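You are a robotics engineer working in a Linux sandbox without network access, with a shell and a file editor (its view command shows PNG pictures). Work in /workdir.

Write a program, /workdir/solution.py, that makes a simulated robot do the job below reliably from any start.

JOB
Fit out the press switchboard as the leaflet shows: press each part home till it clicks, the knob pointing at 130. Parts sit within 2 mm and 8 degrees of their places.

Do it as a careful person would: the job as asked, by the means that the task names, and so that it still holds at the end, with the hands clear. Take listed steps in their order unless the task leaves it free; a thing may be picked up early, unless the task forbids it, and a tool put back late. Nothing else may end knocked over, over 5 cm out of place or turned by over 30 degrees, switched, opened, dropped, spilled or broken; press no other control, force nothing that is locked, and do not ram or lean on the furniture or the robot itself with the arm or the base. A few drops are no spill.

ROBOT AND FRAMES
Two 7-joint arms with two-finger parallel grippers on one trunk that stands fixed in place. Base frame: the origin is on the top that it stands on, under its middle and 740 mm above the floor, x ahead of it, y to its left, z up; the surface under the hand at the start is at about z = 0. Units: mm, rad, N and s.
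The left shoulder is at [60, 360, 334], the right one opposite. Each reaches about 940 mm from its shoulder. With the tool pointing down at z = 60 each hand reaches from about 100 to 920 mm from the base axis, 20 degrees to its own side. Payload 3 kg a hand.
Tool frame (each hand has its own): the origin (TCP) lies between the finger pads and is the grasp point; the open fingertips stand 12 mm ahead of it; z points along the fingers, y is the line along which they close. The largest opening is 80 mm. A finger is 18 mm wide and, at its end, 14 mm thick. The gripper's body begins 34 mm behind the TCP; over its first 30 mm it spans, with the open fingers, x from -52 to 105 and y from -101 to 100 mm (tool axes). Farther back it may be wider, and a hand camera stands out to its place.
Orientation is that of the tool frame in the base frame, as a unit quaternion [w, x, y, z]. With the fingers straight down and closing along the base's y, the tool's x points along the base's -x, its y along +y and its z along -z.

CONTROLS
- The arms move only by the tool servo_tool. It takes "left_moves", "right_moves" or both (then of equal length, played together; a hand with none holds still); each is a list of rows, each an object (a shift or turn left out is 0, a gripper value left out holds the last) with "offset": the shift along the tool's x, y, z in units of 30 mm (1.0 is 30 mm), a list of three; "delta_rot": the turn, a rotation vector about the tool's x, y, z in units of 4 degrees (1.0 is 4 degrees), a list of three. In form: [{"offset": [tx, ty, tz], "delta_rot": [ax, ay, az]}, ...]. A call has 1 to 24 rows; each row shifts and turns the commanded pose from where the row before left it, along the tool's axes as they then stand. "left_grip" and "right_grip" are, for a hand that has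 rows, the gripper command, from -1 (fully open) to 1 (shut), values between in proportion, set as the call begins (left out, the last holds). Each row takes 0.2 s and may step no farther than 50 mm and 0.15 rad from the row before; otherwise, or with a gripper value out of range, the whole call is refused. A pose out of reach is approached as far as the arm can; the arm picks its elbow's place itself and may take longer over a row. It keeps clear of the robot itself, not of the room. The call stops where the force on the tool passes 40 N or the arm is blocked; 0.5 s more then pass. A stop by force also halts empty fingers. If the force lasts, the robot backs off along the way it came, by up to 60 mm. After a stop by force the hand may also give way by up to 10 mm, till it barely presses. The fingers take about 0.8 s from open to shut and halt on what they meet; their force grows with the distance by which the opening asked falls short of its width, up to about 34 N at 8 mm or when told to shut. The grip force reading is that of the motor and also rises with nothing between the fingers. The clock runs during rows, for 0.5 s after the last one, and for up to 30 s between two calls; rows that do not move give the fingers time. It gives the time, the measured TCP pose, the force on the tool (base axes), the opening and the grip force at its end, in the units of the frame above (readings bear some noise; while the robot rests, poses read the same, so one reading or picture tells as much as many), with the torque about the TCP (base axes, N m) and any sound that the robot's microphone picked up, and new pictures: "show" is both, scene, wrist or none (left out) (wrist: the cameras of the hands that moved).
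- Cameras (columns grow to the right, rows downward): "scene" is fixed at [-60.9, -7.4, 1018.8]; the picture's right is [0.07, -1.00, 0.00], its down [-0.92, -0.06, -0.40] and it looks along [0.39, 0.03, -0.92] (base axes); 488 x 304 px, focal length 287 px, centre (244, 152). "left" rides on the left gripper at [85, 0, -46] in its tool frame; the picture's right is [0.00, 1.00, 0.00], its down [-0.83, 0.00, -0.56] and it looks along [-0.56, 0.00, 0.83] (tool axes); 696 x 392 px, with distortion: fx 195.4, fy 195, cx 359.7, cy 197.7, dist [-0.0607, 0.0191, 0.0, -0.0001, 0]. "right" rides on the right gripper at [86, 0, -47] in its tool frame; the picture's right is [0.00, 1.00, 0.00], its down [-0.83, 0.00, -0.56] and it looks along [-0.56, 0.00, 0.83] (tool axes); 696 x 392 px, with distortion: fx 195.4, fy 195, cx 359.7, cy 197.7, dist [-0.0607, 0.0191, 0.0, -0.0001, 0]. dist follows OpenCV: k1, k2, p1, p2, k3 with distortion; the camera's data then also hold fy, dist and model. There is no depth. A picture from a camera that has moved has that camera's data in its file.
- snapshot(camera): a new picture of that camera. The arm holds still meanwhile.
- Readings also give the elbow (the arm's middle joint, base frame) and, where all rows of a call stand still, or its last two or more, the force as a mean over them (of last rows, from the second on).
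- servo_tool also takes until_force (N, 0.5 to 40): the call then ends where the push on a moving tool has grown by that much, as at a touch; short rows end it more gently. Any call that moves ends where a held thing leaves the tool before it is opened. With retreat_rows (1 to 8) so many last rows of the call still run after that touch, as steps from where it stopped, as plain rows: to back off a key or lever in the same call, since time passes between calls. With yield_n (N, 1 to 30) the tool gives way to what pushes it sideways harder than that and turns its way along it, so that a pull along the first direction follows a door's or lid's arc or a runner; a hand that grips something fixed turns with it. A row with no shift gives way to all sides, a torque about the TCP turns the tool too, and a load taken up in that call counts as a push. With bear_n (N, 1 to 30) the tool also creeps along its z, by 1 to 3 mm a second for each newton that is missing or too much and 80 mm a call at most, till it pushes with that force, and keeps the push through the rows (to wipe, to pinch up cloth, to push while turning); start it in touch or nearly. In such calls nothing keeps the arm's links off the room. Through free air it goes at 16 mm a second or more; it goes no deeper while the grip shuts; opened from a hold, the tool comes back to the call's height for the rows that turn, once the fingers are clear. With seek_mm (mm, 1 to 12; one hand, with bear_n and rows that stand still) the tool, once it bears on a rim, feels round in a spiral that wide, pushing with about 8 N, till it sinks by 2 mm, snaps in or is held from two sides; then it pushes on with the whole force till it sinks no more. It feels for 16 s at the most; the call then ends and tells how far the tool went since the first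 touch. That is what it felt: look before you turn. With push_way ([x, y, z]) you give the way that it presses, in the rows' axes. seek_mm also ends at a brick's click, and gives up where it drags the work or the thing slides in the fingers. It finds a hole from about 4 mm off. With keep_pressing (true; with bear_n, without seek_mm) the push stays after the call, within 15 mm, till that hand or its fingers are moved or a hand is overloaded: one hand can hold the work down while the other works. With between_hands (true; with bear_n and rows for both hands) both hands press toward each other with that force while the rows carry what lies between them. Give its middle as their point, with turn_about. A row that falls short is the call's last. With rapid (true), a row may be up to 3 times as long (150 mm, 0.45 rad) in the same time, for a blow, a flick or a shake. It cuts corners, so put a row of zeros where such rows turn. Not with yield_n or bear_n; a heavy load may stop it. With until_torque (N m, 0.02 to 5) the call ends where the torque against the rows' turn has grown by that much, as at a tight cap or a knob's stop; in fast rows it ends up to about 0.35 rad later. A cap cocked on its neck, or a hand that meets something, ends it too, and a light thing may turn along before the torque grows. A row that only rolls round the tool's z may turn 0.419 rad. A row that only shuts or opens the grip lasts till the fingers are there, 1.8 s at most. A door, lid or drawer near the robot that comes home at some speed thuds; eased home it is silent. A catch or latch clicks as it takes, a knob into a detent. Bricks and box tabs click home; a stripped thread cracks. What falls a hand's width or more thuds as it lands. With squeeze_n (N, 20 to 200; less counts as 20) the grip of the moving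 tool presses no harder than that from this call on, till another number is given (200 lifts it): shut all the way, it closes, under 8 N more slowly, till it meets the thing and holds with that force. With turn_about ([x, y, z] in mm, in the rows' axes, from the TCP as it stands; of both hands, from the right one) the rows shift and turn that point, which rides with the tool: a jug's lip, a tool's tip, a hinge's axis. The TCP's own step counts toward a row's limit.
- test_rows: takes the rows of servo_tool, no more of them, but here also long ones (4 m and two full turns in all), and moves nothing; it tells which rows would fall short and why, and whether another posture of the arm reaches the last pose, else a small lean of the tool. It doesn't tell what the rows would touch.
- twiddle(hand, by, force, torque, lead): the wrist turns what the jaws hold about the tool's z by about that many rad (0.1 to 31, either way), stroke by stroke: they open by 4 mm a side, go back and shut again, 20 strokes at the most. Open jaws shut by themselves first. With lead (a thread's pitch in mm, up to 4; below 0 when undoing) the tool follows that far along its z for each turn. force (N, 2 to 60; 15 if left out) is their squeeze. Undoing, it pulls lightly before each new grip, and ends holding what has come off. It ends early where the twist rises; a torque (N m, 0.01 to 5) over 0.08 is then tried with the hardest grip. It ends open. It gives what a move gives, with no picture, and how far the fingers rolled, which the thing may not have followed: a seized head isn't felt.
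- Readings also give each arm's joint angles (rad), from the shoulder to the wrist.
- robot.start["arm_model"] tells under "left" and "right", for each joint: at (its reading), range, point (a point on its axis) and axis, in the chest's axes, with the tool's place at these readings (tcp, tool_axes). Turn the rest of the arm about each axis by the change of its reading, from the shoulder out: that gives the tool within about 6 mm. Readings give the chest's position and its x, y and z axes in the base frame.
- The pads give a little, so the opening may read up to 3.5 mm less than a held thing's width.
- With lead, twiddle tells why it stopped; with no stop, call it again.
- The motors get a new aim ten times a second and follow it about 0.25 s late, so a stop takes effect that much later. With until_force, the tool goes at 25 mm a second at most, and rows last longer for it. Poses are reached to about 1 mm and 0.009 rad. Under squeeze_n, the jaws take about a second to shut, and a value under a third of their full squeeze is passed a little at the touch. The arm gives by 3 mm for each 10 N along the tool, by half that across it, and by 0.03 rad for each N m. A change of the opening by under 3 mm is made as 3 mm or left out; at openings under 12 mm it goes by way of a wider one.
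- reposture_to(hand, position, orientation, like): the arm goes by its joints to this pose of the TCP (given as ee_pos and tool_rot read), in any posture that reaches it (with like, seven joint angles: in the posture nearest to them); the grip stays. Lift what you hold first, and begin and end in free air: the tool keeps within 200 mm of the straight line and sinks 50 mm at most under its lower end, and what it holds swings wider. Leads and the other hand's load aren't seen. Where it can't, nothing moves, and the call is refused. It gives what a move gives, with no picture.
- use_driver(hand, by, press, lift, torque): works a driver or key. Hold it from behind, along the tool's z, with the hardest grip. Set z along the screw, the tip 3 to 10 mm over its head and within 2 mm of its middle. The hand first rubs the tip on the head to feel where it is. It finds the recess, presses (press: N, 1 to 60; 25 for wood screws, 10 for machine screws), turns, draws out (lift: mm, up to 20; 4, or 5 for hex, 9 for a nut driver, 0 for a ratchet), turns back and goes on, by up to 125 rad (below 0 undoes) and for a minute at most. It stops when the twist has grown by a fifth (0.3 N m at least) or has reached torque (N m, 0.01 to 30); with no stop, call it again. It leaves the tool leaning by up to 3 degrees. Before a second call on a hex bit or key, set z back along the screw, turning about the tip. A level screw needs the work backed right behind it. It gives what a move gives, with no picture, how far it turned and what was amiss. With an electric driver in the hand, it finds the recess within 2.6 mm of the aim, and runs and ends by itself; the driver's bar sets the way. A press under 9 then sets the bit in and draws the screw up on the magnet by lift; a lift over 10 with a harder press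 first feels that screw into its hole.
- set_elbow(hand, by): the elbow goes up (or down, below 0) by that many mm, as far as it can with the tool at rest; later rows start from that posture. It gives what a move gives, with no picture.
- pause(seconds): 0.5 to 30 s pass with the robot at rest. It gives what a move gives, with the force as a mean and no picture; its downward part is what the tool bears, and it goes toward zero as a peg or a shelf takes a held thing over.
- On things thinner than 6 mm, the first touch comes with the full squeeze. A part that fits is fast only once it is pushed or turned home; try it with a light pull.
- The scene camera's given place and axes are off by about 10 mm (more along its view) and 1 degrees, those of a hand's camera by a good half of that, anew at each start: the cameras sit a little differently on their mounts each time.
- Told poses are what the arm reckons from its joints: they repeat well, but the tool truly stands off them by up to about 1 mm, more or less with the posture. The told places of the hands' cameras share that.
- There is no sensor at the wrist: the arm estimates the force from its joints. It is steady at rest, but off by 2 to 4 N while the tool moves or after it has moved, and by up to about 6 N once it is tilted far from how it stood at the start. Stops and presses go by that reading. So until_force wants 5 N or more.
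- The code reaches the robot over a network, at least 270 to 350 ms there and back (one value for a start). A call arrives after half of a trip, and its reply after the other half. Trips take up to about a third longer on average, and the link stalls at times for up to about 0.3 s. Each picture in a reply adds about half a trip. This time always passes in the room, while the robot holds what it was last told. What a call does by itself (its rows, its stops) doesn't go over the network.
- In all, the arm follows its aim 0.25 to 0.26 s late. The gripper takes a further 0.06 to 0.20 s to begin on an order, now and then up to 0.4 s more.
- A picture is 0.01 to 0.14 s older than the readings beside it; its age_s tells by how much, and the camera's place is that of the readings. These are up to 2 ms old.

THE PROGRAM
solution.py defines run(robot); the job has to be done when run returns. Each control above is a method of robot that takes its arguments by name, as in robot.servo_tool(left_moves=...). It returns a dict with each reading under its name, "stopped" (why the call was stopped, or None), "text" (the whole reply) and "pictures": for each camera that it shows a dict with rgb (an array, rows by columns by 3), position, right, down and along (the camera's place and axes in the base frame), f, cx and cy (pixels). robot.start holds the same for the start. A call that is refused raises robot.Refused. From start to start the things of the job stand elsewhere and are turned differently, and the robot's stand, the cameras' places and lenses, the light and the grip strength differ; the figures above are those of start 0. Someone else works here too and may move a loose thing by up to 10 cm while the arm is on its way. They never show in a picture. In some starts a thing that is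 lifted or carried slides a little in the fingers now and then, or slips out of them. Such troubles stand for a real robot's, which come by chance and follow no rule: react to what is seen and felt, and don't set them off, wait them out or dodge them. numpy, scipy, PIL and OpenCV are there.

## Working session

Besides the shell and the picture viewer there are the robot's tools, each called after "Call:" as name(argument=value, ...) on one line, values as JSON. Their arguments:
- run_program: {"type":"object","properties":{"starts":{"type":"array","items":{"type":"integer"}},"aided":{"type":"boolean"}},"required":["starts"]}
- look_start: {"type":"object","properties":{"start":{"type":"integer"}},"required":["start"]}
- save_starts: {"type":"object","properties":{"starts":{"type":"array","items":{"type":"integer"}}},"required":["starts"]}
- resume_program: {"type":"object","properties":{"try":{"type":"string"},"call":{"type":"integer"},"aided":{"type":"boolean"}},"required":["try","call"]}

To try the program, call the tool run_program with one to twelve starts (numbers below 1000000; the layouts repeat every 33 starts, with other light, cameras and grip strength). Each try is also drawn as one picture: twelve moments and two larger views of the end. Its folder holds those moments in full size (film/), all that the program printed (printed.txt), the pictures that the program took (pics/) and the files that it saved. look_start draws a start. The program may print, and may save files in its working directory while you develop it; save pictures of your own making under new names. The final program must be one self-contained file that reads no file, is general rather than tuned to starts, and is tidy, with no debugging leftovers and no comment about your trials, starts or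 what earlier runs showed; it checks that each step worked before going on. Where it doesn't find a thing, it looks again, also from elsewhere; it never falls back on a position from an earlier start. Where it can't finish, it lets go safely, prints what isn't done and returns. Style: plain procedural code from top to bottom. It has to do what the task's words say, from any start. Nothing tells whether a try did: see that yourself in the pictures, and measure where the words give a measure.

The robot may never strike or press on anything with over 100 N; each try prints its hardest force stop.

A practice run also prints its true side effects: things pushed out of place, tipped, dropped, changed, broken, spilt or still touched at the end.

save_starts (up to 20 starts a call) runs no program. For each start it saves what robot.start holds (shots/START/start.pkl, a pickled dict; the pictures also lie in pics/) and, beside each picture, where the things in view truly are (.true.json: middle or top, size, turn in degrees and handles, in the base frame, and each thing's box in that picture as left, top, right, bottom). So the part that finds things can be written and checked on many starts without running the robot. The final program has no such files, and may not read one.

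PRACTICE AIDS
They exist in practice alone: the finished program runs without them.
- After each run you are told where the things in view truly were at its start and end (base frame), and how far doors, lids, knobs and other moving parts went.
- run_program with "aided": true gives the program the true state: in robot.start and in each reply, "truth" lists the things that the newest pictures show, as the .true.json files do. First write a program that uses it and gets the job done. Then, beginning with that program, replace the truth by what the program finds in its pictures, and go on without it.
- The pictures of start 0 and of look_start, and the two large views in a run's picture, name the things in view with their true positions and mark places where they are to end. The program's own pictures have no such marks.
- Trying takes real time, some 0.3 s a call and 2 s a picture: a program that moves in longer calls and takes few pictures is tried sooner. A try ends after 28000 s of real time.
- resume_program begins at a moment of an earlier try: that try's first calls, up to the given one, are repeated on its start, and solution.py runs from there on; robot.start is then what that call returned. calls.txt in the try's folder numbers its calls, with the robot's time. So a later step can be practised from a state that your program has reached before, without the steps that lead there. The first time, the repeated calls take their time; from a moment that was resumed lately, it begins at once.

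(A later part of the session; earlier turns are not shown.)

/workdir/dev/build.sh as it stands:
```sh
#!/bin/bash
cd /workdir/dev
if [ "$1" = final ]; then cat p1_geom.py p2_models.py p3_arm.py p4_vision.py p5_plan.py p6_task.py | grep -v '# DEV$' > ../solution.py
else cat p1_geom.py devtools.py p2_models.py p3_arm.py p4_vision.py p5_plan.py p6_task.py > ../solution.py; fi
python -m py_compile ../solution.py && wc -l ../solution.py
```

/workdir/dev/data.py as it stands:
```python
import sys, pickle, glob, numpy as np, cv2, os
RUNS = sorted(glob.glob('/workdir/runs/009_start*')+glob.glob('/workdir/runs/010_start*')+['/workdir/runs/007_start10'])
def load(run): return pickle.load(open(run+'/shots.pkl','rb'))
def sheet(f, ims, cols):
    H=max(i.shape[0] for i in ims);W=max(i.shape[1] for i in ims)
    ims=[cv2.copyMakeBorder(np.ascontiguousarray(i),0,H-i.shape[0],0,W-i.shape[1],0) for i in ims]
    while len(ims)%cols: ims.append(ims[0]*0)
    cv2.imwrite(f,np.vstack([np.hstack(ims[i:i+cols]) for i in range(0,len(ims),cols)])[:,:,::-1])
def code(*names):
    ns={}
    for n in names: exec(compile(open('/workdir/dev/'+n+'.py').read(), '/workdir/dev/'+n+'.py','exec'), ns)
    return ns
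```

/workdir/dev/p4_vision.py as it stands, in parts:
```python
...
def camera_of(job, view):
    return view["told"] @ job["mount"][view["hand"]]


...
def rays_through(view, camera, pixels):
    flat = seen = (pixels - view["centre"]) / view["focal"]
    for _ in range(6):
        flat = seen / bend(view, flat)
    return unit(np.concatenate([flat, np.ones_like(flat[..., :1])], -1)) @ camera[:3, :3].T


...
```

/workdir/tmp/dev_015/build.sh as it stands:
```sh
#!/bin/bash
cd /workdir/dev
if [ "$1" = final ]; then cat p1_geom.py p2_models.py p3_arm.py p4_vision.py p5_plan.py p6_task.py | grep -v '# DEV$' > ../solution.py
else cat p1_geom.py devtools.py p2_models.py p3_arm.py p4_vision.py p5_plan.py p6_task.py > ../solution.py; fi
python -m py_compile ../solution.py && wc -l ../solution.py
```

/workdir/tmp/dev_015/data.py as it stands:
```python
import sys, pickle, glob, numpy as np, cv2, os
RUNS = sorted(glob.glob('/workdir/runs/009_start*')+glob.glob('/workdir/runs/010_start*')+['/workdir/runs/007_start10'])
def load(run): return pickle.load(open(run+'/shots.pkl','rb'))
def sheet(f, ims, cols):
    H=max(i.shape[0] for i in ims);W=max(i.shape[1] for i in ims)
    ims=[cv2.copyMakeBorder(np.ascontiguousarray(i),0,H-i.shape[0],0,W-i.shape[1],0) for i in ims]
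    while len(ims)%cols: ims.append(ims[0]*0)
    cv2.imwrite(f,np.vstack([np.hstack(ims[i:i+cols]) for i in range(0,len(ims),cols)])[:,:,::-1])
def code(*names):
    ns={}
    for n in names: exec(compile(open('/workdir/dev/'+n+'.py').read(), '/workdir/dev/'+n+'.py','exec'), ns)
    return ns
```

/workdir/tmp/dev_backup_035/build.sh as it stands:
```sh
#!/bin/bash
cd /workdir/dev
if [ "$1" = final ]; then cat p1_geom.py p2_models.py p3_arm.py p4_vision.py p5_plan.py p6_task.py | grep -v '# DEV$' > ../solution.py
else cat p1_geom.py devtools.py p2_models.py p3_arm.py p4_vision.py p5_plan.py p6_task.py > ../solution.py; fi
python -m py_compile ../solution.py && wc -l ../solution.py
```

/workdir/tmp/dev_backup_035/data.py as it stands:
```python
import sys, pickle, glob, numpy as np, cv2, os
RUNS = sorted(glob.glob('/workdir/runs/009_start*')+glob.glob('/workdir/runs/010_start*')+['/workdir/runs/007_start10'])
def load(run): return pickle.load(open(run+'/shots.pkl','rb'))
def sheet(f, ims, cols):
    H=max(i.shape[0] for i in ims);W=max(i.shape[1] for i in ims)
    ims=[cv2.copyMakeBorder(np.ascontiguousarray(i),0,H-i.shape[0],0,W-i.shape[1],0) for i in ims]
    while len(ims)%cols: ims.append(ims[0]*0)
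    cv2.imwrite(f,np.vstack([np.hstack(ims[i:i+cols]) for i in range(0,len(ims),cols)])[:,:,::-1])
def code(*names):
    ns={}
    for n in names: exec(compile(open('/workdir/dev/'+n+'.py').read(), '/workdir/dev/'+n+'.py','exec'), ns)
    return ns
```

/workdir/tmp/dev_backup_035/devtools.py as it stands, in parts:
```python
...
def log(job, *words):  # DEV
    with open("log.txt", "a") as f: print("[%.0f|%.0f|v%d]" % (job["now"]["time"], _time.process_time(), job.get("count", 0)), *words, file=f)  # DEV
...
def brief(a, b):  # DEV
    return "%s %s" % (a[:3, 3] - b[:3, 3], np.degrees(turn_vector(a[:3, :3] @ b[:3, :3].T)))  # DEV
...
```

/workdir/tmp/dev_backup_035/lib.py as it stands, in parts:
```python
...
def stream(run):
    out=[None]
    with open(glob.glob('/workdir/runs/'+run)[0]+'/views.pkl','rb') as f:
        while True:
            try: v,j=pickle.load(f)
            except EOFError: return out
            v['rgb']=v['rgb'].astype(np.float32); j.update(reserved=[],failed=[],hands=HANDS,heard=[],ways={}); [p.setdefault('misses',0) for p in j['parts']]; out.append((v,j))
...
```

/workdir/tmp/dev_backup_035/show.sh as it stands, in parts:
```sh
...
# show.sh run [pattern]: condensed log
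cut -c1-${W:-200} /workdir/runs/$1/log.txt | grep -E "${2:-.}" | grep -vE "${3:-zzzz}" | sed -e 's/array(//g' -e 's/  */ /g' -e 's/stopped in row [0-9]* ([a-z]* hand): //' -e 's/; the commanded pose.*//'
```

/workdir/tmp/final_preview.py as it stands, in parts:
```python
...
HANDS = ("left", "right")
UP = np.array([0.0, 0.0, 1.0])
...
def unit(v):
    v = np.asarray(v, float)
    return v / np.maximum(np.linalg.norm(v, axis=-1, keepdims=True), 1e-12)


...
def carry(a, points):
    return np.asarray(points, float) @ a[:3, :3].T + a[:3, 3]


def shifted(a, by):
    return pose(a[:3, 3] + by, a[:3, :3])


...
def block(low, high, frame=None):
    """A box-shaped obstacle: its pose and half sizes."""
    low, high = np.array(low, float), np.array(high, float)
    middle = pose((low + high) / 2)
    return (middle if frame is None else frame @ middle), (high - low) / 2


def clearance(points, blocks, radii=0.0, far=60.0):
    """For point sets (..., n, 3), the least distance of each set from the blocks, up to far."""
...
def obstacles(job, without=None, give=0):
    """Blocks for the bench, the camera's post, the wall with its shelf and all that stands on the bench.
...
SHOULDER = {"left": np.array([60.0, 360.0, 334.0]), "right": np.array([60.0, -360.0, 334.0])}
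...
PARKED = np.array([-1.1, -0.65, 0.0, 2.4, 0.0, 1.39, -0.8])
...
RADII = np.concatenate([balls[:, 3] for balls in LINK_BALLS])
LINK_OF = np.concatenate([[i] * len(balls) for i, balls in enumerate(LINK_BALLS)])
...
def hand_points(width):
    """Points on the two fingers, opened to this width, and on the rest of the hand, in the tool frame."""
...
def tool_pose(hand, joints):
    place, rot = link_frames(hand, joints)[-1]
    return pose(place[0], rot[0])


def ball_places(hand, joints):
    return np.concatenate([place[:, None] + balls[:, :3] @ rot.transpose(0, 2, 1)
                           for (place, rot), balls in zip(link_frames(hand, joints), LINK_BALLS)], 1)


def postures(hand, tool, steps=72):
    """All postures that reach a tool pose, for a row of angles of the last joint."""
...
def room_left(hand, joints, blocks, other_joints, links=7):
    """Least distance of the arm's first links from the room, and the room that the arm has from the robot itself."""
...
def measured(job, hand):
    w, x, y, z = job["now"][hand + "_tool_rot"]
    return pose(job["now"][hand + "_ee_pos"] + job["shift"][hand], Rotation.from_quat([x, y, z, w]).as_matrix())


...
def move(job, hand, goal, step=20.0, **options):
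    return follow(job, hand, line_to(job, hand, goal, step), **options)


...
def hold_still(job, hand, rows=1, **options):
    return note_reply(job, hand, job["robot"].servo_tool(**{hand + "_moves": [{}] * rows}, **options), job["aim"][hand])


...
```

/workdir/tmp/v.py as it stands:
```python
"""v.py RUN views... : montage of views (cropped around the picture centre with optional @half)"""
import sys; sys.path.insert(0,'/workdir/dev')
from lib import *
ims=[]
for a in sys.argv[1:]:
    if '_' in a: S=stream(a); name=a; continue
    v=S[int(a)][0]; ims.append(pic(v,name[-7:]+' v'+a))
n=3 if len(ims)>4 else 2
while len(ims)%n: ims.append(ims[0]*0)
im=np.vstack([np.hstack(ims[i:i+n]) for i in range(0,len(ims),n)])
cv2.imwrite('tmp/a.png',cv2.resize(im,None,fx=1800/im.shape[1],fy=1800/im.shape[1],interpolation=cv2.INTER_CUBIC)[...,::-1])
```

View /workdir/tmp/a.png

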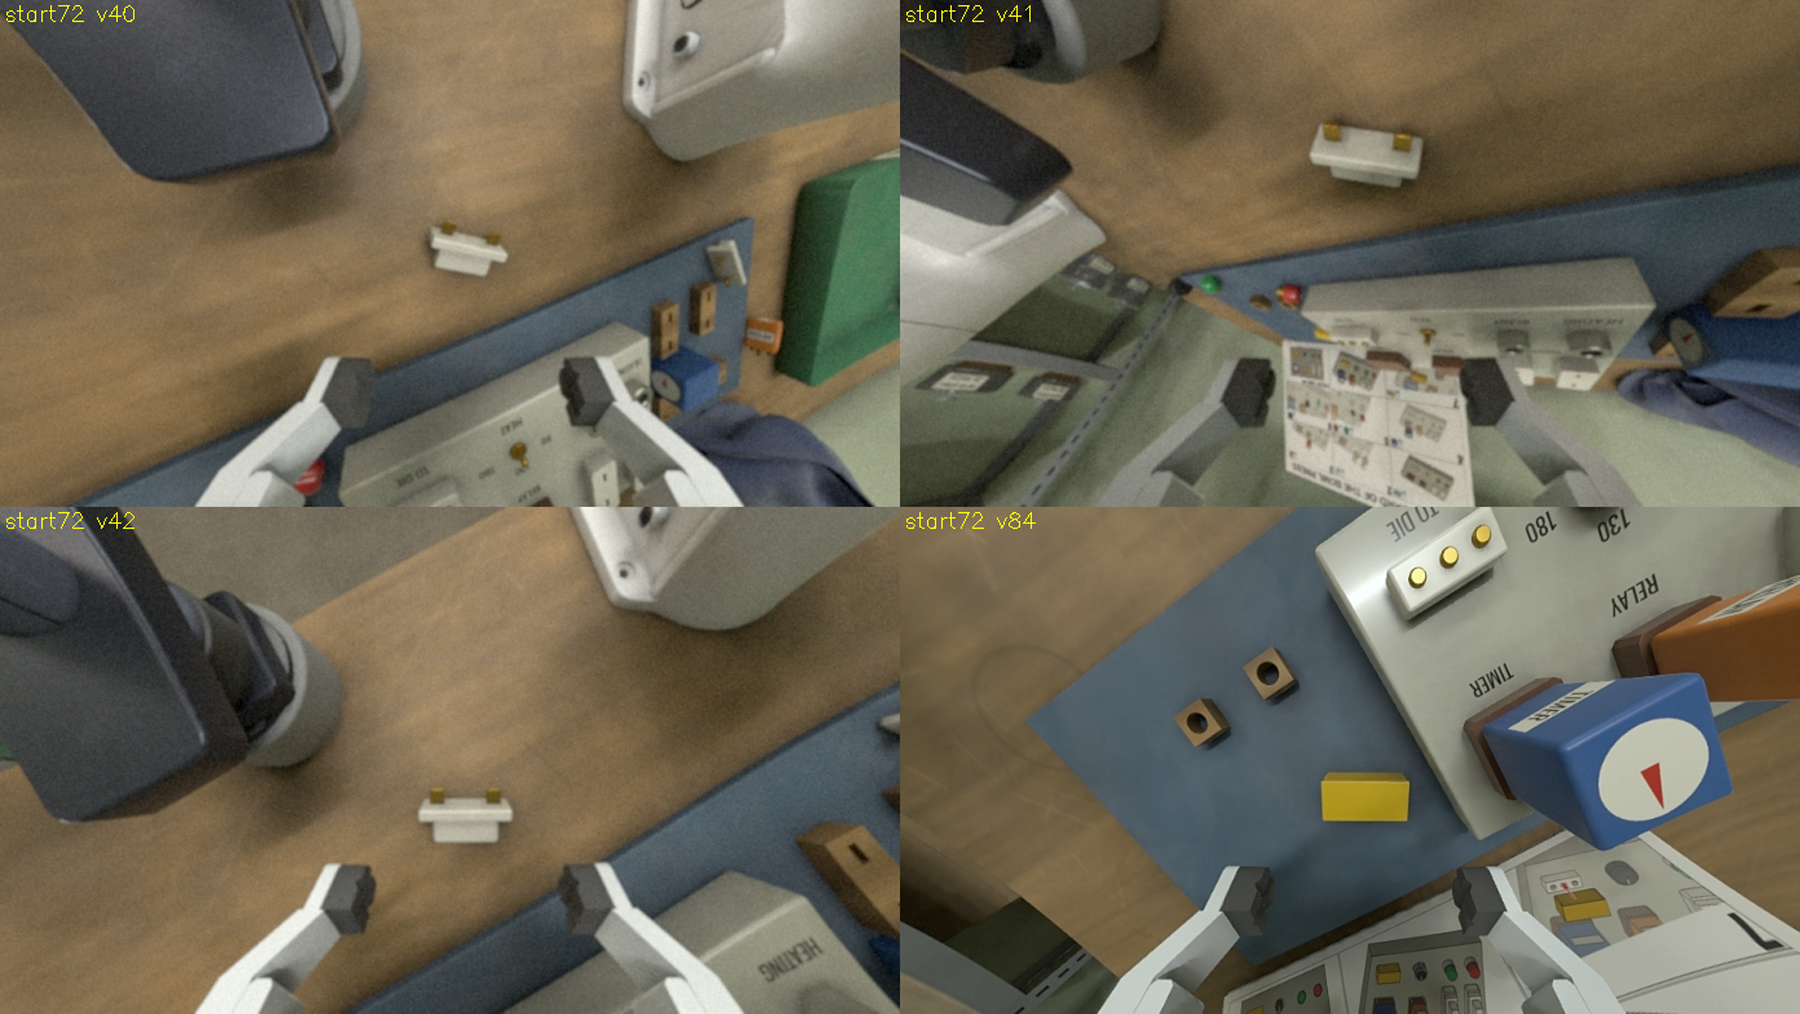

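```bash
cd /workdir; export OMP_NUM_THREADS=1; cat dev/lib.py | head -30; cat > tmp/c72.py <<'E'
import sys; sys.path.insert(0,'dev')
from lib import *
S = stream('036_start72')
v, job = S[42]
q = np.array(job['now']['left_joint angles']); t = tool_pose('left', q)
print(q, t[:3,3], t[:3,:3].round(2), job['shift'])
pick = shifted(t, -85*UP)
P = postures('left', pick); qq = P[np.linalg.norm(P-q,axis=1).argmin()]; print(qq.round(2))
B = ball_places('left', qq)[0]
post = [block([-110, -45, 0], [85, 45, 120]), block([-200, -25, 0], [10, 35, 1100])]
for b, r, l in zip(B, RADII, LINK_OF):
    c = clearance(b[None], post, r, far=200); d = b[2]-r
    if l>1 and (c<60 or d<30): print(l, b.round(), r, 'post', c.round(), 'table', d.round())
f, body = hand_points(71)
print('fingers low', carry(pick,f)[:,2].min(), 'body low', carry(pick,body)[:,2].min(), 'body-post', clearance(carry(pick,body), post), 'to all', clearance(carry(pick,body), obstacles(job)))
print(room_left('left', qq, obstacles(job), PARKED))
# triangulate plate corners
def tri(obs):
    A=np.zeros((3,3)); b=np.zeros(3)
    for k,px in obs:
        vv,jj=S[k]; cam=camera_of(jj,vv); r=rays_through(vv,cam,np.array([px])*696/900)[0]
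        M=np.eye(3)-np.outer(r,r); A+=M; b+=M@cam[:3,3]
    return np.linalg.solve(A,b)
print(tri([(40,(328,142)),(41,(170,168)),(42,(243,255))]))
print(tri([(40,(150,180)),(41,(112,226)),(42,(70,313))]))
E
python tmp/c72.py; grep -n "call\|" runs/036_start72/calls.txt | awk '$0 ~ / 31[0-9]/' | head -8 | cut -c1-250
```

```text
import sys; sys.path.insert(0,'/workdir/dev')
from data import *
import time,re
globals().update(NS:=code('p1_geom','devtools','p2_models','p3_arm','p4_vision','p5_plan','p6_task'))
np.set_printoptions(precision=2,suppress=True,linewidth=170)
NS['log']=lambda job,*w: print(*w)
def stream(run):
    out=[None]
    with open(glob.glob('/workdir/runs/'+run)[0]+'/views.pkl','rb') as f:
        while True:
            try: v,j=pickle.load(f)
            except EOFError: return out
            v['rgb']=v['rgb'].astype(np.float32); j.update(reserved=[],failed=[],hands=HANDS,heard=[],ways={}); [p.setdefault('misses',0) for p in j['parts']]; out.append((v,j))
def pic(v,text=''):
    im=(255*(v['rgb']/255)**0.8).astype(np.uint8); cv2.putText(im,text,(3,16),0,.55,(255,255,0),1); return im
def overlay(job,view,shapes,frame,others,half=None,sc=2,reach=2,at=None,text=''):
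    cam=camera_of(job,view); e=outline(view,cam,shapes,frame,others,2.5)
    im=(255*(view['rgb']/255)**0.75).astype(np.uint8); o=np.zeros(2)
    if half:
        c=np.round(project(view,cam,frame[:3,3] if at is None else at)); o=c-half
        im=cv2.getRectSubPix(im,(2*half+1,2*half+1),(float(c[0]),float(c[1])))
    im=cv2.resize(im,None,fx=sc,fy=sc,interpolation=cv2.INTER_CUBIC)
    if len(e['points']):
        off,cl=find_edges(view,e,reach)
        for p,a,b in zip(e['pixels'],off,cl):
            q=np.round((p-o+.5)*sc-.5).astype(int)
            cv2.circle(im,(int(q[0]),int(q[1])),1,(0,255,255) if abs(a)<0.7 and b>.25 else (255,0,255),-1)
    cv2.putText(im,text,(2,12),0,0.42,(255,255,0),1)
    return im
[-0.07  0.24  1.09  2.65  0.13  0.96  0.44] [160.98  73.79  99.92] [[-0.69  0.5  -0.53]
 [ 0.39  0.87  0.31]
 [ 0.61  0.   -0.79]] {'left': array([-0.59, -1.79,  1.02]), 'right': array([0., 0., 0.])}
[ 0.2   0.55  0.74  2.6  -0.14  0.74  0.59]
6 [153. -12.  61.] 30.0 post 38.0 table 31.0
6 [174. -24.  92.] 30.0 post 59.0 table 62.0
6 [172.  22.  61.] 30.0 post 57.0 table 31.0
6 [218.  41.  48.] 26.0 post 107.0 table 22.0
6 [135.  89. 119.] 25.0 post 41.0 table 94.0
6 [147.  22.  32.] 15.0 post 47.0 table 17.0
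6 [135.  29.  15.] 15.0 post 35.0 table -0.0
6 [164.  51.  32.] 15.0 post 64.0 table 17.0
6 [152.  58.  15.] 15.0 post 53.0 table -0.0
6 [182.  83.  32.] 15.0 post 89.0 table 17.0
6 [170.  89.  15.] 15.0 post 81.0 table -0.0
6 [199. 112.  32.] 15.0 post 117.0 table 17.0
6 [187. 119.  15.] 15.0 post 111.0 table 0.0
fingers low 1.0019359624729667 body low 19.405629966747053 body-post 31.283112 to all 6.221181
(array([-15.3]), array([54.63]))
[71.89 20.3  90.96]
[ 72.96 -23.95 106.28]
139:139 310.6 s reposture_to
140:140 311.0 s test_rows
141:141 311.5 s snapshot
142:142 314.4 s servo_tool
143:143 317.2 s servo_tool
144:144 318.3 s servo_tool
```

```bash
cd /workdir; grep -v "still\|heard\|carry\|measured" runs/036_start77/log.txt | awk -F'[[|]' '$2>=255 && $2<=790' | cut -c1-215 | head -70
```

```text
[255|27|v38] refused left [-0.08, -0.18, 0.84, 2.28, -0.57, 0.92, -0.39] [-1.03, 1.13, 1.55, 2.31, -1.48, -0.42, -0.74] it found no way there; nothing moved
[273|27|v39]   in hand 0.43 66 
[273|27|v39]   board 0.28 [0.3 0.4 0.3] [0.  0.  0.2] far 0.28 [0.6 0.8 0.2] [ 0.  -0.   0.2] 
[278|27|v39]   at lead [ 0.3 -0.7  0.2] [-0.   0.1  0.1] None
[287|27|v40]   in hand 0.46 80 
[287|27|v40]   board 0.27 [0.1 0.1 0.3] [-0.   0.1  0. ] far 0.26 [0.2 0.6 0.2] [0.  0.1 0.2] 
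[291|27|v40]   at lead [-0.2 -0.5  0.2] [ 0.1 -0.   0. ] None
[299|28|v40] replan left w44 cost 10.0 b50>b50 az120 lay [-36. 334.  25.] [-0.   1.   0.3] THEN left w44 cost 5.6 b50>c56 az90
[311|29|v40] refused left [-0.93, -0.91, -0.6, 2.59, -0.52, 0.35, -0.01] [0.33, -1.38, -2.01, 2.98, -1.1, 0.87, 1.84] it found no way there; nothing moved
[352|29|v40]   laid [-0.2  0.2 -0.2] [-0.  -0.1 -0.3] None
[382|32|v43] plans fuse ['left w44 cost 5.4 b54>c52 az90', 'left w26 cost 15.1 b18>c16 az-90 lay [-228.   40.   12.] [-0. -1. -0.] THEN left w44 cost 6.3 b42>c64 az90']
[399|32|v44]   at pick [-0.4  0.4 -0. ] [ 0.  -0.  -0.1] None [-2.1, -0.6, -2.3]
[402|32|v44]   gripped 42.9 44.0 [-1.7, 0.0, -2.1]
[404|32|v44]   lifted [-0.3 -0.6 13.7] [ 0.1  0.  -0.1] None [-1.9, -0.3, -3.6]
[419|32|v45]   in hand 0.38 44 
[419|32|v45]   board 0.37 [0.  0.8 0.2] [0.  0.  0.1] far 0.37 [0.1 1.1 0.1] [0.  0.1 0.1] 
[423|32|v45]   at lead [ 0.  -0.6 -0.1] [ 0.1 -0.  -0.2] None
[451|33|v45]   touched [-0.4  0.6  3.6] [ 0.1 -0.1 -0.1] [] stopped in row 11 (right hand): the force on the tool changed by as much as was asked; the commanded pose now lies on the row's line, as far along as the t
[456|33|v45]   pressed [ 0.3  0.7 -0.9] [-0.2 -0.1 -0.1] ['snap'] None [-7.3, -8.9, 28.7]
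[458|34|v45] plans fuse ['left w26 cost 15.2 b34>b48 az-0 lay [-220.  -48.   12.] [-0. -1. -0.] THEN left w44 cost 6.9 c30>b76 az90']
[476|36|v45] refused left [-1.99, 1.23, 1.76, 2.71, -1.12, 2.08, 0.3] [-2.47, 1.49, 1.48, 2.97, -1.13, 1.78, 0.51] it found no way there; nothing moved
[485|36|v45] glide failed left None [0.8 7.9 0.2] [ 1.3  0.8 -2. ]
[491|36|v45] refused left [-1.94, 0.24, 1.26, 2.41, -0.58, 1.17, 0.17] [0.67, -1.49, -1.66, 2.97, -1.13, 1.78, 0.51] it found no way there; nothing moved
[516|37|v45] glide failed left None [1.  8.7 1.5] [ 1.2 -0.1  1.3]
[516|37|v45] refused left [0.59, -0.85, -1.4, 3.03, -0.79, 1.26, 0.2] [0.67, -1.49, -1.66, 2.97, -1.13, 1.78, 0.51] it found no way there; nothing moved
[525|37|v45] glide failed left None [1.  2.9 5. ] [ 0.1 -0.2  0.4]
[525|38|v45] plans fuse ['left w26 cost 15.4 b18>c16 az-30 lay [-224.  -67.   12.] [-0. -1. -0.] THEN left w44 cost 6.8 c30>b76 az90']
[529|40|v45] refused left [0.6, -0.87, -1.4, 3.03, -0.78, 1.28, 0.2] [-0.03, -0.43, -0.82, 2.99, -1.68, 0.42, -0.59] it found no way there; nothing moved
[530|40|v45] glide failed left None [-38.1 -67.5   2.6] [-10.4  14.2  10.8]
[530|40|v45] refused left [0.6, -0.87, -1.4, 3.03, -0.78, 1.28, 0.2] [-0.03, -0.43, -0.82, 2.99, -1.68, 0.42, -0.59] it found no way there; nothing moved
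[532|40|v45] glide failed left None [-38.1 -67.5   2.6] [-10.4  14.2  10.8]
[532|40|v45] refused left [0.6, -0.87, -1.4, 3.03, -0.78, 1.28, 0.2] [-0.03, -0.43, -0.82, 2.99, -1.68, 0.42, -0.59] it found no way there; nothing moved
[533|40|v45] glide failed left None [-38.1 -67.5   2.6] [-10.4  14.2  10.8]
[533|41|v45] plans fuse ['left w26 cost 18.0 b34>b52 az60 lay [  46. -344.   24.] [-0. -1. -0.] THEN left w44 cost 6.0 b50>c56 az90']
[533|49|v45] clearing fuse left pushing [  0. 120.   0.] cost -2.9 c11 z 33
[544|49|v45] refused left [0.6, -0.87, -1.39, 3.04, -0.78, 1.28, 0.2] [-0.1, -0.49, -0.57, 3.01, -1.71, 0.44, -0.16] it found no way there; nothing moved
[546|49|v45] glide failed left None [-45.  -68.3  -5.1] [-14.5  14.7   7.5]
[546|49|v45] refused left [0.6, -0.87, -1.39, 3.04, -0.78, 1.28, 0.2] [0.05, -0.48, -0.7, 3.0, -1.74, 0.44, -0.12] it found no way there; nothing moved
[548|49|v45] glide failed left None [-49.  -69.2  -2.6] [-15.   15.6   9. ]
[548|49|v45] refused left [0.6, -0.87, -1.39, 3.04, -0.78, 1.28, 0.2] [0.05, -0.48, -0.7, 3.0, -1.74, 0.44, -0.12] it found no way there; nothing moved
[549|49|v45] glide failed left None [-49.  -69.2  -2.6] [-15.   15.6   9. ]
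[549|51|v45] plans fuse ['left w26 cost 18.0 b34>b52 az60 lay [  46. -344.   24.] [-0. -1. -0.] THEN left w44 cost 6.0 b50>c56 az90']
[563|53|v45] refused left [-1.76, 1.01, 1.86, 2.71, -1.08, 1.99, 0.55] [-2.23, 1.22, 1.58, 2.98, -1.08, 1.66, 0.74] it found no way there; nothing moved
[574|53|v45] out of reach left [-2.35, 0.67, 1.87, 3.03, -0.76, 1.23, 0.46] [209.4 398.3  25.7] left hand would fall short: row 1, 2, 3, 4, 5, 6, 7, 8, 9 (row 1: the arm would meet the robot's body; short by 10.0 mm
[582|53|v45] refused left [-1.35, 0.07, 0.91, 2.5, -0.64, 1.19, 0.42] [0.91, -1.22, -1.56, 2.98, -1.08, 1.66, 0.74] it found no way there; nothing moved
[602|53|v45] out of reach left [0.8, -0.72, -1.31, 3.04, -0.8, 1.25, 0.49] [209.4 398.3  25.7] left hand would fall short: row 1, 2, 3, 4, 5, 6, 7, 8, 9 (row 1: the arm would meet the robot's body; short by 4.0 mm a
[602|53|v45] refused left [0.8, -0.72, -1.31, 3.04, -0.8, 1.25, 0.49] [0.91, -1.22, -1.56, 2.98, -1.08, 1.66, 0.74] it found no way there; nothing moved
[610|53|v45] out of reach left [0.81, -0.75, -1.33, 3.03, -0.83, 1.28, 0.51] [209.4 398.3  25.7] left hand would fall short: row 1, 2, 3, 4, 5, 6, 7, 8, 9 (row 1: the arm would meet the robot's body; short by 8.0 mm
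[610|54|v45] plans fuse ['left w26 cost 19.1 b38>b52 az-0 lay [-220.  -48.   12.] [-0. -1. -0.] THEN left w44 cost 6.9 c30>b76 az90']
[624|56|v45] refused left [-1.91, 0.79, 1.91, 2.71, -0.85, 1.76, 0.1] [-2.4, 0.93, 1.64, 2.98, -0.82, 1.37, 0.27] it found no way there; nothing moved
[639|56|v46]   at pick [ 0.4 -0.4  0.4] [-0.   0.2  0.1] None [-1.9, 2.6, -1.4]
[642|56|v46]   gripped 25.5 26.0 [-1.1, 0.6, -0.1]
[643|56|v46]   lifted [ 0.7 -0.3 13.9] [0.1 0.2 0.2] None [-1.8, 2.4, -2.5]
[645|56|v46] refused left [-2.56, 0.53, 1.95, 3.03, -0.47, 1.11, -0.02] [-2.16, 1.05, 1.7, 2.98, -0.93, 1.28, 0.59] it found no way there; nothing moved
[668|56|v46]   laid [-0.5  0.2  0.7] [-0.1 -0.2 -0.2] None
[692|58|v49] plans fuse ['left w44 cost 6.7 c30>b76 az90']
[708|58|v50]   at pick [ 0.1 -0.2 -0.5] [-0.  -0.1  0.3] None [-2.2, 1.5, -2.5]
[711|58|v50]   gripped 43.7 44.0 [-3.0, 1.7, -0.7]
[713|58|v50]   lifted [-0.  -0.3 14.1] [-0.1 -0.2 -0.2] None [-1.8, 0.7, -1.1]
[715|59|v50] refused left [-0.74, 0.8, 1.33, 2.93, -2.33, 0.41, 1.16] [-1.04, 0.9, 1.55, 2.88, -1.86, 0.28, 1.29] it found no way there; nothing moved
[730|59|v51]   in hand 0.16 -1 
[730|59|v51]   board 0.57 [-0.1  0.3  0.3] [-0.   0.   0.1] far 0.57 [-0.1  0.5  0.2] [-0.   0.   0.1] 
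[734|59|v51]   at lead [-0.   0.2  1. ] [-0.4 -0.  -0.1] None
[741|59|v52]   in hand 0.48 28 
[741|59|v52]   board 0.54 [0.  0.2 0.3] [-0.   0.   0.1] far 0.54 [0.1 0.2 0.2] [-0.   0.   0.1] 
[745|59|v52]   at lead [ 0.3 -0.1  0.4] [-0.1  0.2 -0.3] None
[758|60|v52] replan left w44 cost 10.0 c30>c30 az60 lay [  -4. -306.   25.] [-0.   1.   0.3] THEN left w44 cost 5.2 c30>b76 az90
[773|60|v52]   laid [0.6 0.2 2.2] [-0.2 -0.3  0.2] None
```

```bash
cd /workdir; grep "pushed\|calibrated\|measured fuse" runs/036_start77/log.txt | head -16 | sed 's/the commanded pose is now the measured one//; s/chest position.*//' | cut -c1-260; export OMP_NUM_THREADS=1; python tmp/v.py 036_start77 39 40 45 52
```

```text
[28|3|v6] calibrated right 6 0.54 [2.4 1.1 0.7 1.5 0.4 1. ] [364.8  79.4   1. ] [-2.4  4.1 15.2]
[58|5|v12] calibrated left 6 0.55 [0.7 0.5 0.6 0.4 0.1 0.6] [363.5  79.2  -0.1] [-1.  -3.8  3.5]
[70|9|v15] measured fuse left 0.48 (array([-158.4,  207. ,   17.3]), array([0.3, 0.9, 0.2]), [132, 132])
[87|11|v18] measured fuse left 0.52 (array([-155.6,  313.3,   18.6]), array([ 0.3, -0.9,  0.3]), [154, 154])
[286|27|v39]   pushed [0.1 1.1 6.4] [-2.  -0.5  0.4] [] stopped in row 10 (left hand): it sank and bears again, or is held from two sides;   about the tool's z of: [2.793, -4.887] / the left tool went since the first touch: [-0.4, 1.2, -4.5] / 
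[297|27|v40]   pushed [0.1 0.4 6.8] [-1.3 -0.6  0.4] [] stopped in row 10 (left hand): it sank and bears again, or is held from two sides;   a turn about the tool's z of: [2.793, -4.887] / the left tool went since the first touch: [-0.1, 0.6, -4.1] / 
[382|30|v43] measured fuse left 0.55 (array([-39.3, 336.2,  23.2]), array([0. , 1. , 0.3]), [255, 255])
[428|32|v45]   pushed [ 0.7 -0.3  4.8] [-0.9 -0.7 -0. ] [] stopped in row 10 (left hand): it sank and bears again, or is held from two sides;   a turn about the tool's z of: [0.873, -4.712] / the left tool went since the first touch: [1.2, -0.8, -7.1] / 
[692|58|v49] measured fuse left 0.48 (array([-219.2,  -38. ,   10.7]), array([0. , 1. , 0.3]), [171, 171])
[739|59|v51]   pushed [ 0.5  3.3 10. ] [ 1.  -0.5 -1.2] [] stopped in row 10 (left hand): it sank and bears again, or is held from two sides;  w a turn about the tool's z of: [5.236, -1.745] / the left tool went since the first touch: [0.5, 2.9, -5.1] / 
[757|59|v52]   pushed [1.5 3.9 9. ] [-0.  -0.  -1.2] [] stopped in row 10 (left hand): it sank and bears again, or is held from two sides;  w a turn about the tool's z of: [5.236, -1.745] / the left tool went since the first touch: [1.2, 3.8, -5.2] / 
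[794|61|v55] measured fuse left 0.57 (array([  -1.2, -301.1,   23.1]), array([-0. ,  1. ,  0.3]), [255, 255])
[835|62|v57]   pushed [0.3 1.7 6. ] [-2.  -0.7 -0.3] [] stopped in row 10 (left hand): it sank and bears again, or is held from two sides;  w a turn about the tool's z of: [5.236, -1.92] / the left tool went since the first touch: [-0.5, 1.3, -4.1] / 
[966|78|v63]   pushed [-1.2  1.1  3.3] [-0.9 -1.1 -0.4] [] stopped in row 10 (right hand): it sank and bears again, or is held from two sides;   turn about the tool's z of: [3.142, -4.014] / the right tool went since the first touch: [-1.1, 0.9, -4.1] / 
[1039|83|v65]   pushed [1.2 2.8 5.1] [-0.5  0.3 -0.1] [] stopped in row 10 (left hand): it sank and bears again, or is held from two sides;  w a turn about the tool's z of: [3.491, -2.967] / the left tool went since the first touch: [1.4, 3.2, -6.4] / 
[1167|96|v71]   pushed [-1.2 -0.6  0.3] [ 0.5 -0.2 -0.2] [] stopped in row 10 (right hand): it sank and bears again, or is held from two sides;   turn about the tool's z of: [6.283, -0.873] / the right tool went since the first touch: [-1.3, 0.0, -8.6] / 
```

View /workdir/tmp/a.png

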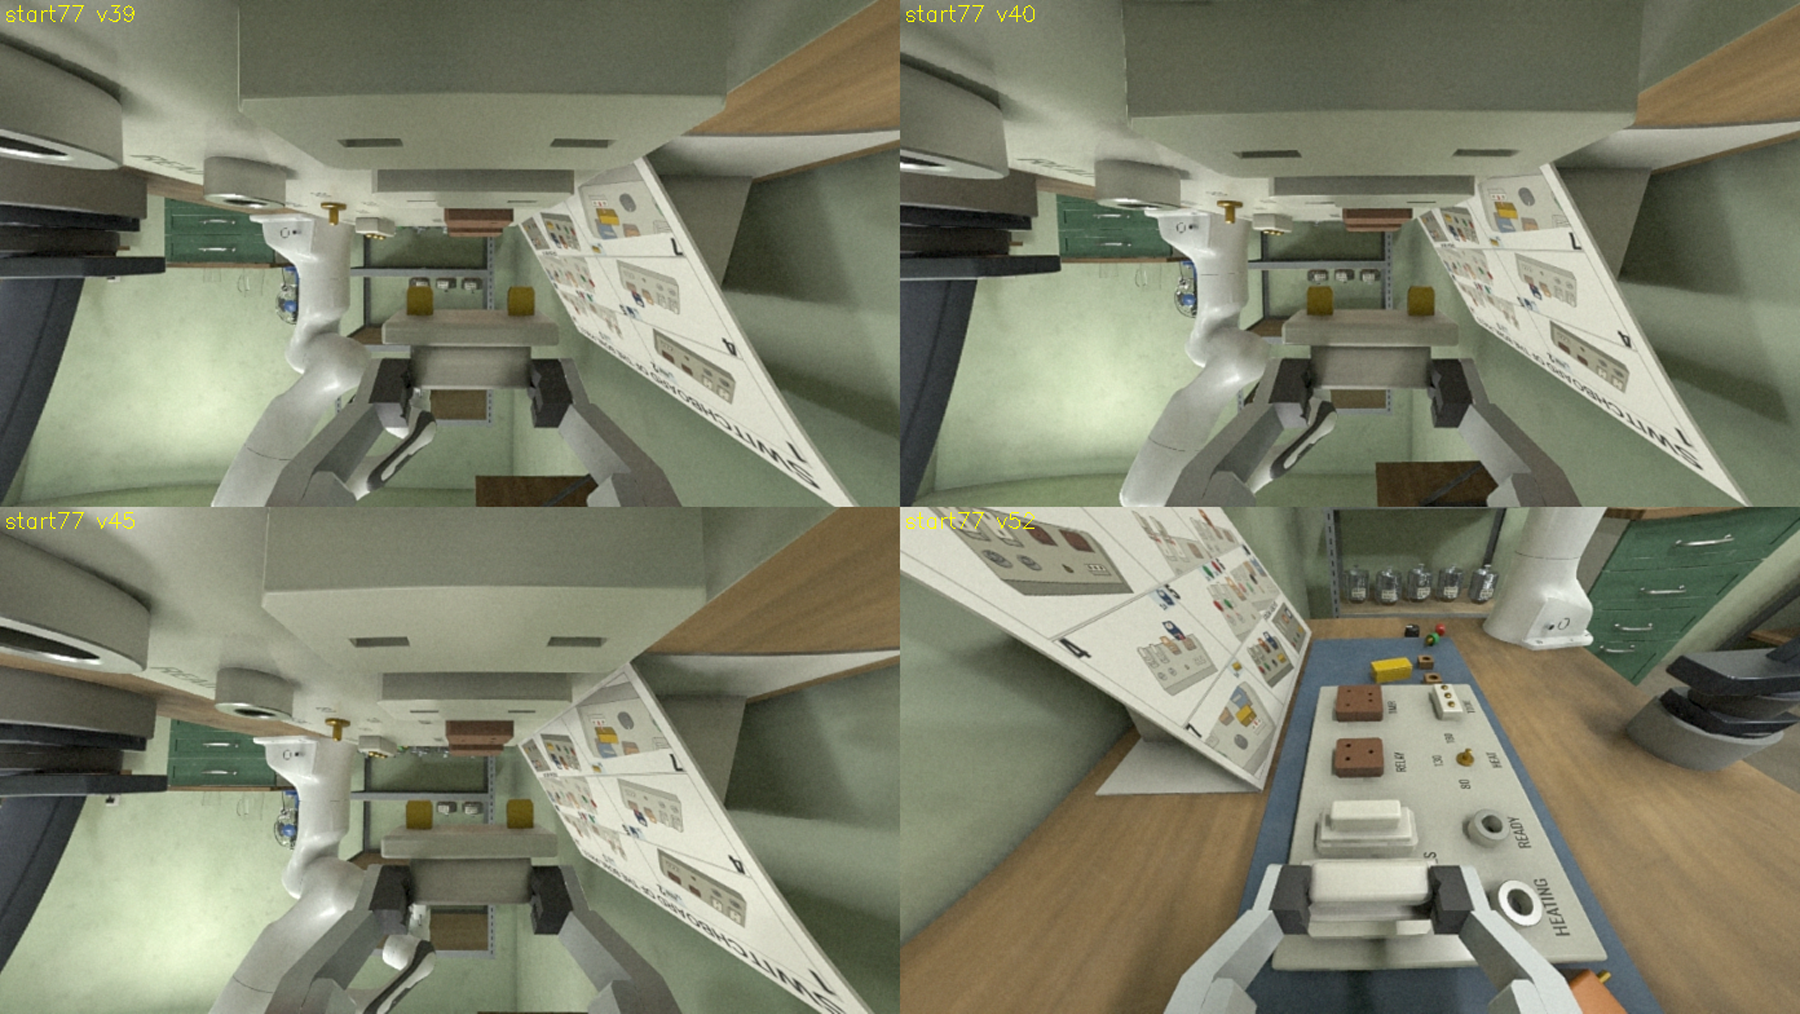

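```bash
cd /workdir; cat > tmp/pr.py <<'E'
import glob,re,sys,collections
import numpy as np
rows=collections.defaultdict(list)
for f in sorted(sum((glob.glob('runs/%s_*/log.txt'%r) for r in sys.argv[1:]),[])):
    L=open(f).read().splitlines(); kind=None
    for i,l in enumerate(L):
        m=re.search(r'plans (\w+( lamp)?)',l)
        if m: kind=m.group(1).split()[-1]
        if '  pushed' in l:
            v=[float(x) for x in re.search(r'pushed \[(.*?)\]',l).group(1).split()]
            snap='snap' in l.split('stopped')[0]
            nxt=''
            for k in L[i+1:]:
                if 'plans' in k or '  pushed' in k or 'replan' in k: break
                if 'pressed' in k: nxt='P' if 'snap' in k else 'X'
            rows[kind].append((v[2],'s' if snap else nxt or '-'))
for k,r in rows.items():
    print(k,len(r),'direct',sum(x[1]=='s' for x in r), 'pressed ok: max', max([x[0] for x in r if x[1]=='P'],default=None), 'n',sum(x[1]=='P' for x in r), 'p90', np.percentile([x[0] for x in r if x[1]=='P'] or [0],90).round(1))
    print('    others',sorted((x for x in r if x[1] in 'X-')))
E
python tmp/pr.py 030 031 032 035 036
```

```text
fuse 110 direct 3 pressed ok: max 6.0 n 97 p90 4.9
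    others [(-7.5, '-'), (4.6, 'X'), (6.0, '-'), (6.4, '-'), (6.8, '-'), (8.9, '-'), (9.0, '-'), (9.4, '-'), (10.0, '-'), (10.6, '-')]
relay 50 direct 1 pressed ok: max 5.7 n 49 p90 5.1
    others []
timer 52 direct 0 pressed ok: max 6.0 n 49 p90 4.7
    others [(1.6, 'X'), (3.6, 'X'), (4.0, 'X')]
lamp 98 direct 56 pressed ok: max 5.4 n 42 p90 2.9
    others []
knob 50 direct 1 pressed ok: max 2.0 n 48 p90 1.3
    others [(6.2, '-')]
cover 54 direct 18 pressed ok: max 4.4 n 31 p90 2.2
    others [(11.7, '-'), (12.9, '-'), (13.4, '-'), (14.2, '-'), (14.5, '-')]
```

```bash
cd /workdir; grep -H -B3 "pressed .*\] \[\] " runs/03[0-6]_*/log.txt | sed 's/the commanded pose.*//; s/runs.//; s/log.txt//; s/stopped in row//' | cut -c1-190 | head -40
```

```text
031_start47/-[595|59|v56]   at lead [-0.6 -0.3  0.1] [ 0.2 -0.   0.2] None
031_start47/-[604|59|v56]   pushed [ 1.8 -1.5  3.6] [ 1.6  2.1 -0. ] []  10 (left hand): it sank and bears again, or is held from two sides; 
031_start47/-[619|59|v56]   touched [-0.4 -0.7  3.9] [ 0.1 -0.  -0. ] []  10 (left hand): the force on the tool changed by as much as was asked; 
031_start47/:[624|59|v56]   pressed [-0.5 -0.4  1.1] [ 0.4  0.2 -0. ] [] None [-8.8, 8.9, 30.3]
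--
032_start62/-[536|54|v53]   at lead [-0.2  0.2  0.5] [ 0.1 -0.2 -0.1] None
032_start62/-[545|54|v53]   pushed [ 2.1 -0.9  4. ] [ 1.3  1.3 -0.1] []  10 (left hand): it sank and bears again, or is held from two sides; 
032_start62/-[558|54|v53]   touched [-0.  -0.2  4.3] [-0.1  0.   0.1] []  9 (left hand): the force on the tool changed by as much as was asked; 
032_start62/:[563|54|v53]   pressed [-0.  -0.4  1.2] [0.3 0.2 0.2] [] None [-11.0, 10.0, 30.4]
--
036_start74/-[532|42|v49]   at lead [-0.1 -0.2 -0.3] [ 0.1  0.  -0. ] None
036_start74/-[539|42|v49]   pushed [-1.7  0.6  1.6] [ 2.7  0.3 -0.3] []  10 (right hand): it sank and bears again, or is held from two sides; 
036_start74/-[553|42|v49]   touched [-0.3 -0.3  3.8] [ 0.   0.2 -0.2] []  10 (right hand): the force on the tool changed by as much as was asked; 
036_start74/:[558|42|v49]   pressed [ 0.8  1.  -0.2] [ 0.6  0.5 -0.2] [] None [-9.1, 8.1, 29.5]
--
036_start75/-[688|97|v65]   at lead [0.3 0.4 0.2] [ 0.  -0.1 -0.1] None
036_start75/-[700|97|v65]   pushed [1.6 5.8 4.6] [-0.9 -0.1 -0.1] []  10 (left hand): it sank and bears again, or is held from two sides; 
036_start75/-[722|97|v65]   touched [ 0.2 -0.   6.7] [-0.1  0.1 -0.2] []  9 (right hand): the force on the tool changed by as much as was asked; 
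036_start75/:[727|97|v65]   pressed [0.7 1.6 6.1] [ 0.1 -0.1 -0.2] [] None [-3.9, -7.5, 29.3]
```

```bash
cd /workdir; grep -v "still\|carry" runs/036_start74/log.txt | awk -F'[[|]' '$2>=515 && $2<=640' | sed 's/the commanded pose.*//; s/stopped in row//' | cut -c1-170; echo; grep -h "pressed" runs/03[0-6]_*/log.txt | python -c "
import sys,re,numpy as np
F=[[float(x) for x in re.findall(r'\[([^\[\]]*)\]\$',l.strip())[0].split(',')] for l in sys.stdin]
F=np.array(F); print(len(F)); 
for lo,hi in ((-9,10),(10,22),(22,45)):
    s=F[(F[:,2]>lo)&(F[:,2]<=hi)]; print(lo,hi,len(s),'lateral median',np.median(np.linalg.norm(s[:,:2],axis=1)).round(1),'max',np.linalg.norm(s[:,:2],axis=1).max().round(1))
"; grep -n "servo_tool" -c runs/036_start74/calls.txt
```

```text
[515|41|v48]   gripped 43.5 44.0 [0.1, 0.0, -0.3]
[517|41|v48]   lifted [-0.2 -0.5 13.9] [ 0.1 -0.3 -0.1] None [0.7, 0.3, -1.8]
[529|42|v49]   in hand 0.34 22 
[529|42|v49]   board 0.30 [-0.5  1.8  0.1] [-0.  -0.1 -0.1] far 0.33 [-0.8  3.4  0.1] [-0.  -0.1 -0.1] 
[532|42|v49]   at lead [-0.1 -0.2 -0.3] [ 0.1  0.  -0. ] None
[539|42|v49]   pushed [-1.7  0.6  1.6] [ 2.7  0.3 -0.3] []  10 (right hand): it sank and bears again, or is held from two sides; 
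[553|42|v49]   touched [-0.3 -0.3  3.8] [ 0.   0.2 -0.2] []  10 (right hand): the force on the tool changed by as much as was asked; 
[558|42|v49]   pressed [ 0.8  1.  -0.2] [ 0.6  0.5 -0.2] [] None [-9.1, 8.1, 29.5]
[560|42|v49]     heard snap move rise
[560|45|v49] plans red lamp ['right w29 cost 6.3 b26>b26 az-109 lay [-243. -358.   11.] [1.  0.1 0.1] THEN right w21 cost 3.7 b42>c52 az75']
[575|45|v50]   at pick [-0.6 -0.1 -0. ] [-0.1 -0.1 -0.3] None [-0.6, -1.9, 0.0]
[578|45|v50]   gripped 28.1 29.0 [-0.6, -2.1, -0.2]
[580|45|v50]   lifted [-0.1 -0.2 13.6] [-0.1 -0.   0.2] None [-0.2, -2.0, -1.8]
[593|45|v50]   laid [-0.3 -0.7  0.5] [ 0.  -0.1 -0.1]  6 (right hand): the force on the tool changed by as much as was asked; 
[617|46|v53] measured red lamp right 0.54 (array([-236.2, -355. ,   11. ]), array([1. , 0. , 0.1]), [122])
[617|47|v53] plans red lamp ['right w21 cost 3.8 b42>c52 az91']
[633|48|v54]   at pick [-0.  -0.2  0.1] [ 0.1 -0.2  0.1] None [0.1, -1.5, -1.2]
[634|48|v54]   gripped 19.7 21.4 [0.1, -1.6, -1.4]
[636|48|v54]   lifted [ 0.3 -0.4 14.4] [ 0.1 -0.2  0.1] None [1.0, -2.2, -1.9]

320
-9 10 8 lateral median 1.7 max 2.7
10 22 265 lateral median 6.0 max 12.1
22 45 47 lateral median 11.5 max 16.0
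163
```

```bash
cd /workdir; cat dev/res.py; cat tmp/jam2.py | head -30; awk '$2>=525 && $2<=562' runs/036_start74/calls.txt | tr '\n' ';'; echo; awk '$2>=590 && $2<=626' runs/031_start47/calls.txt | tr '\n' ';'
```

```text
"""res.py run view [script]: write a solution.py that goes on from that view (prints the call to resume at)"""
import sys,os,base64,subprocess; sys.path.insert(0,'/workdir/dev')
from lib import *
run,v=sys.argv[1],int(sys.argv[2])
view,job=stream(run)[v]
calls=[l.split()[0] for l in open('/workdir/runs/%s/calls.txt'%run) if 'snapshot' in l]
state={k:job[k] for k in ("board","mount","shift","held","aim","camera to tool","to do","parts")}
state["to do"]=list(state["to do"]); state['count']=v
subprocess.run('/workdir/dev/build.sh',stdout=subprocess.DEVNULL)
body=open(sys.argv[3]).read() if len(sys.argv)>3 else '''
def go(job):
    to_do = job["to do"]
    while to_do and fit_part(job, to_do[0][0]) and len(to_do) > %s:
        to_do.pop(0)
    print("left:", [kind for kind, _ in to_do])
'''%os.environ.get('KEEP','0')
open('/workdir/solution.py','a').write('''
import base64
%s
def run(robot):
    job = {"robot": robot, "now": robot.start, "heard": [], "failed": [], "hands": HANDS, "reserved": [], "ways": {}}
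    job.update(pickle.loads(base64.b64decode(%r)))
    go(job)
'''%(body,base64.b64encode(pickle.dumps(state))))
print(run,'call',calls[v-1])
def tell(job, hand, tag, tool):
    now = job["now"]
    r = job["robot"].snapshot(camera=hand); r2 = job["robot"].snapshot(camera="scene")
    T = {(t["name"], tuple(np.round(np.array(t["centre"]) / 100))): t for t in r["truth"] + r2["truth"]}
    T = [(t["centre"], t["yaw"], t["tilt"]) for t in T.values() if ("fuse" in t["name"] and t["centre"][0] > 350) or "parts board" in t["name"]]
    print(tag, brief(measured(job, hand), tool), "F", now[hand + "_force"], "T", now[hand + "_wrist_torque"], "w", opening(job, hand), T, (now["stopped"] or "")[:0])
def go(job):
    part = [p for p in job["parts"] if p["kind"] == "fuse" and p["pose"][0, 3] > 350][0]
    hand = "right"
    gs = pickings("fuse", part["pose"], obstacles(job, part))
    gs = gs[(gs["width"] == 14.4) & (gs["pick"][:, 2, 2] < -0.98)]
    leg = easiest_leg(job, [(g["cost"], g, g["pick"], part["pose"]) for g in distinct(gs)], obstacles(job, part), [hand], False)
    tool = leg["pick"]
    set_opening(job, hand, 40); reach(job, hand, tool, LIFT, leg["postures"][0]); move(job, hand, tool, 8, until_force=15)
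    set_opening(job, hand, 0); tell(job, hand, "grip", tool)
    print(part["pose"][:3, 0])
    for k in range(24):
        hold_still(job, hand, 24, bear_n=22, push_way=(tool[2, :3]).tolist()); job["aim"][hand] = measured(job, hand)
        if k % 2: tell(job, hand, "%.0f" % job["now"]["time"], tool)
        if measured(job, hand)[2, 3] > tool[2, 3] + 25: break
    tell(job, hand, "end", tool)
256 525.2 s reposture_to;257 526.9 s reposture_to;258 529.2 s reposture_to;259 529.6 s test_rows;260 530.0 s snapshot;261 532.4 s servo_tool;262 539.0 s servo_tool;263 540.8 s servo_tool;264 542.7 s servo_tool;265 544.4 s servo_tool;266 547.4 s reposture_to;267 547.7 s test_rows;268 550.0 s servo_tool;269 552.9 s servo_tool;270 555.4 s servo_tool;271 557.9 s servo_tool;272 559.8 s servo_tool;
280 590.8 s reposture_to;281 591.1 s test_rows;282 591.5 s snapshot;283 593.9 s servo_tool;284 595.0 s servo_tool;285 604.0 s servo_tool;286 605.5 s servo_tool;287 607.3 s servo_tool;288 609.0 s servo_tool;289 612.2 s reposture_to;290 613.4 s reposture_to;291 613.8 s test_rows;292 616.0 s servo_tool;293 618.9 s servo_tool;294 621.3 s servo_tool;295 623.8 s servo_tool;296 625.6 s servo_tool;
```

```bash
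cd /workdir; cat > tmp/press1.py <<'E'
def go(job):
    hand = "left"
    job["held"] = dict.fromkeys(HANDS)
    top = job["aim"][hand] = measured(job, hand)
    away = unit((top[:3, 3] - SHOULDER[hand]) * [1, 1, 0])
    def tell(tag):
        r = job["robot"].snapshot(camera=hand); r2 = job["robot"].snapshot(camera="scene")
        T = {t["name"]: t for t in r["truth"] + r2["truth"]}
        print(tag, brief(measured(job, hand), top), "F", job["now"][hand + "_force"], job["heard"], [(np.round(t["centre"], 1).tolist(), t["tilt"]) for n, t in T.items() if "timer" in n or "parts board" in n], (job["now"]["stopped"] or "")[:60])
    tell("touch")
    for name, opts in (("yield2", dict(yield_n=2)), ("plain", {}), ("yield4", dict(yield_n=4)), ("tilt.2", dict(push_way=(unit(-UP - 0.2 * away) @ top[:3, :3]).tolist())), ("tilt.4", dict(push_way=(unit(-UP - 0.4 * away) @ top[:3, :3]).tolist()))):
        for force in (18, 30):
            hold_still(job, hand, 8, bear_n=force, **opts); job["aim"][hand] = measured(job, hand)
            tell("%s %d" % (name, force))
        move(job, hand, shifted(job["aim"][hand], 20 * UP), 10)
        move(job, hand, shifted(top, 6 * UP), 10)
        move(job, hand, shifted(top, -8 * UP), 1, until_force=6)
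        job["aim"][hand] = measured(job, hand)
E
python dev/res.py 031_start47 56 tmp/press1.py
```

```text
031_start47 call 282
```

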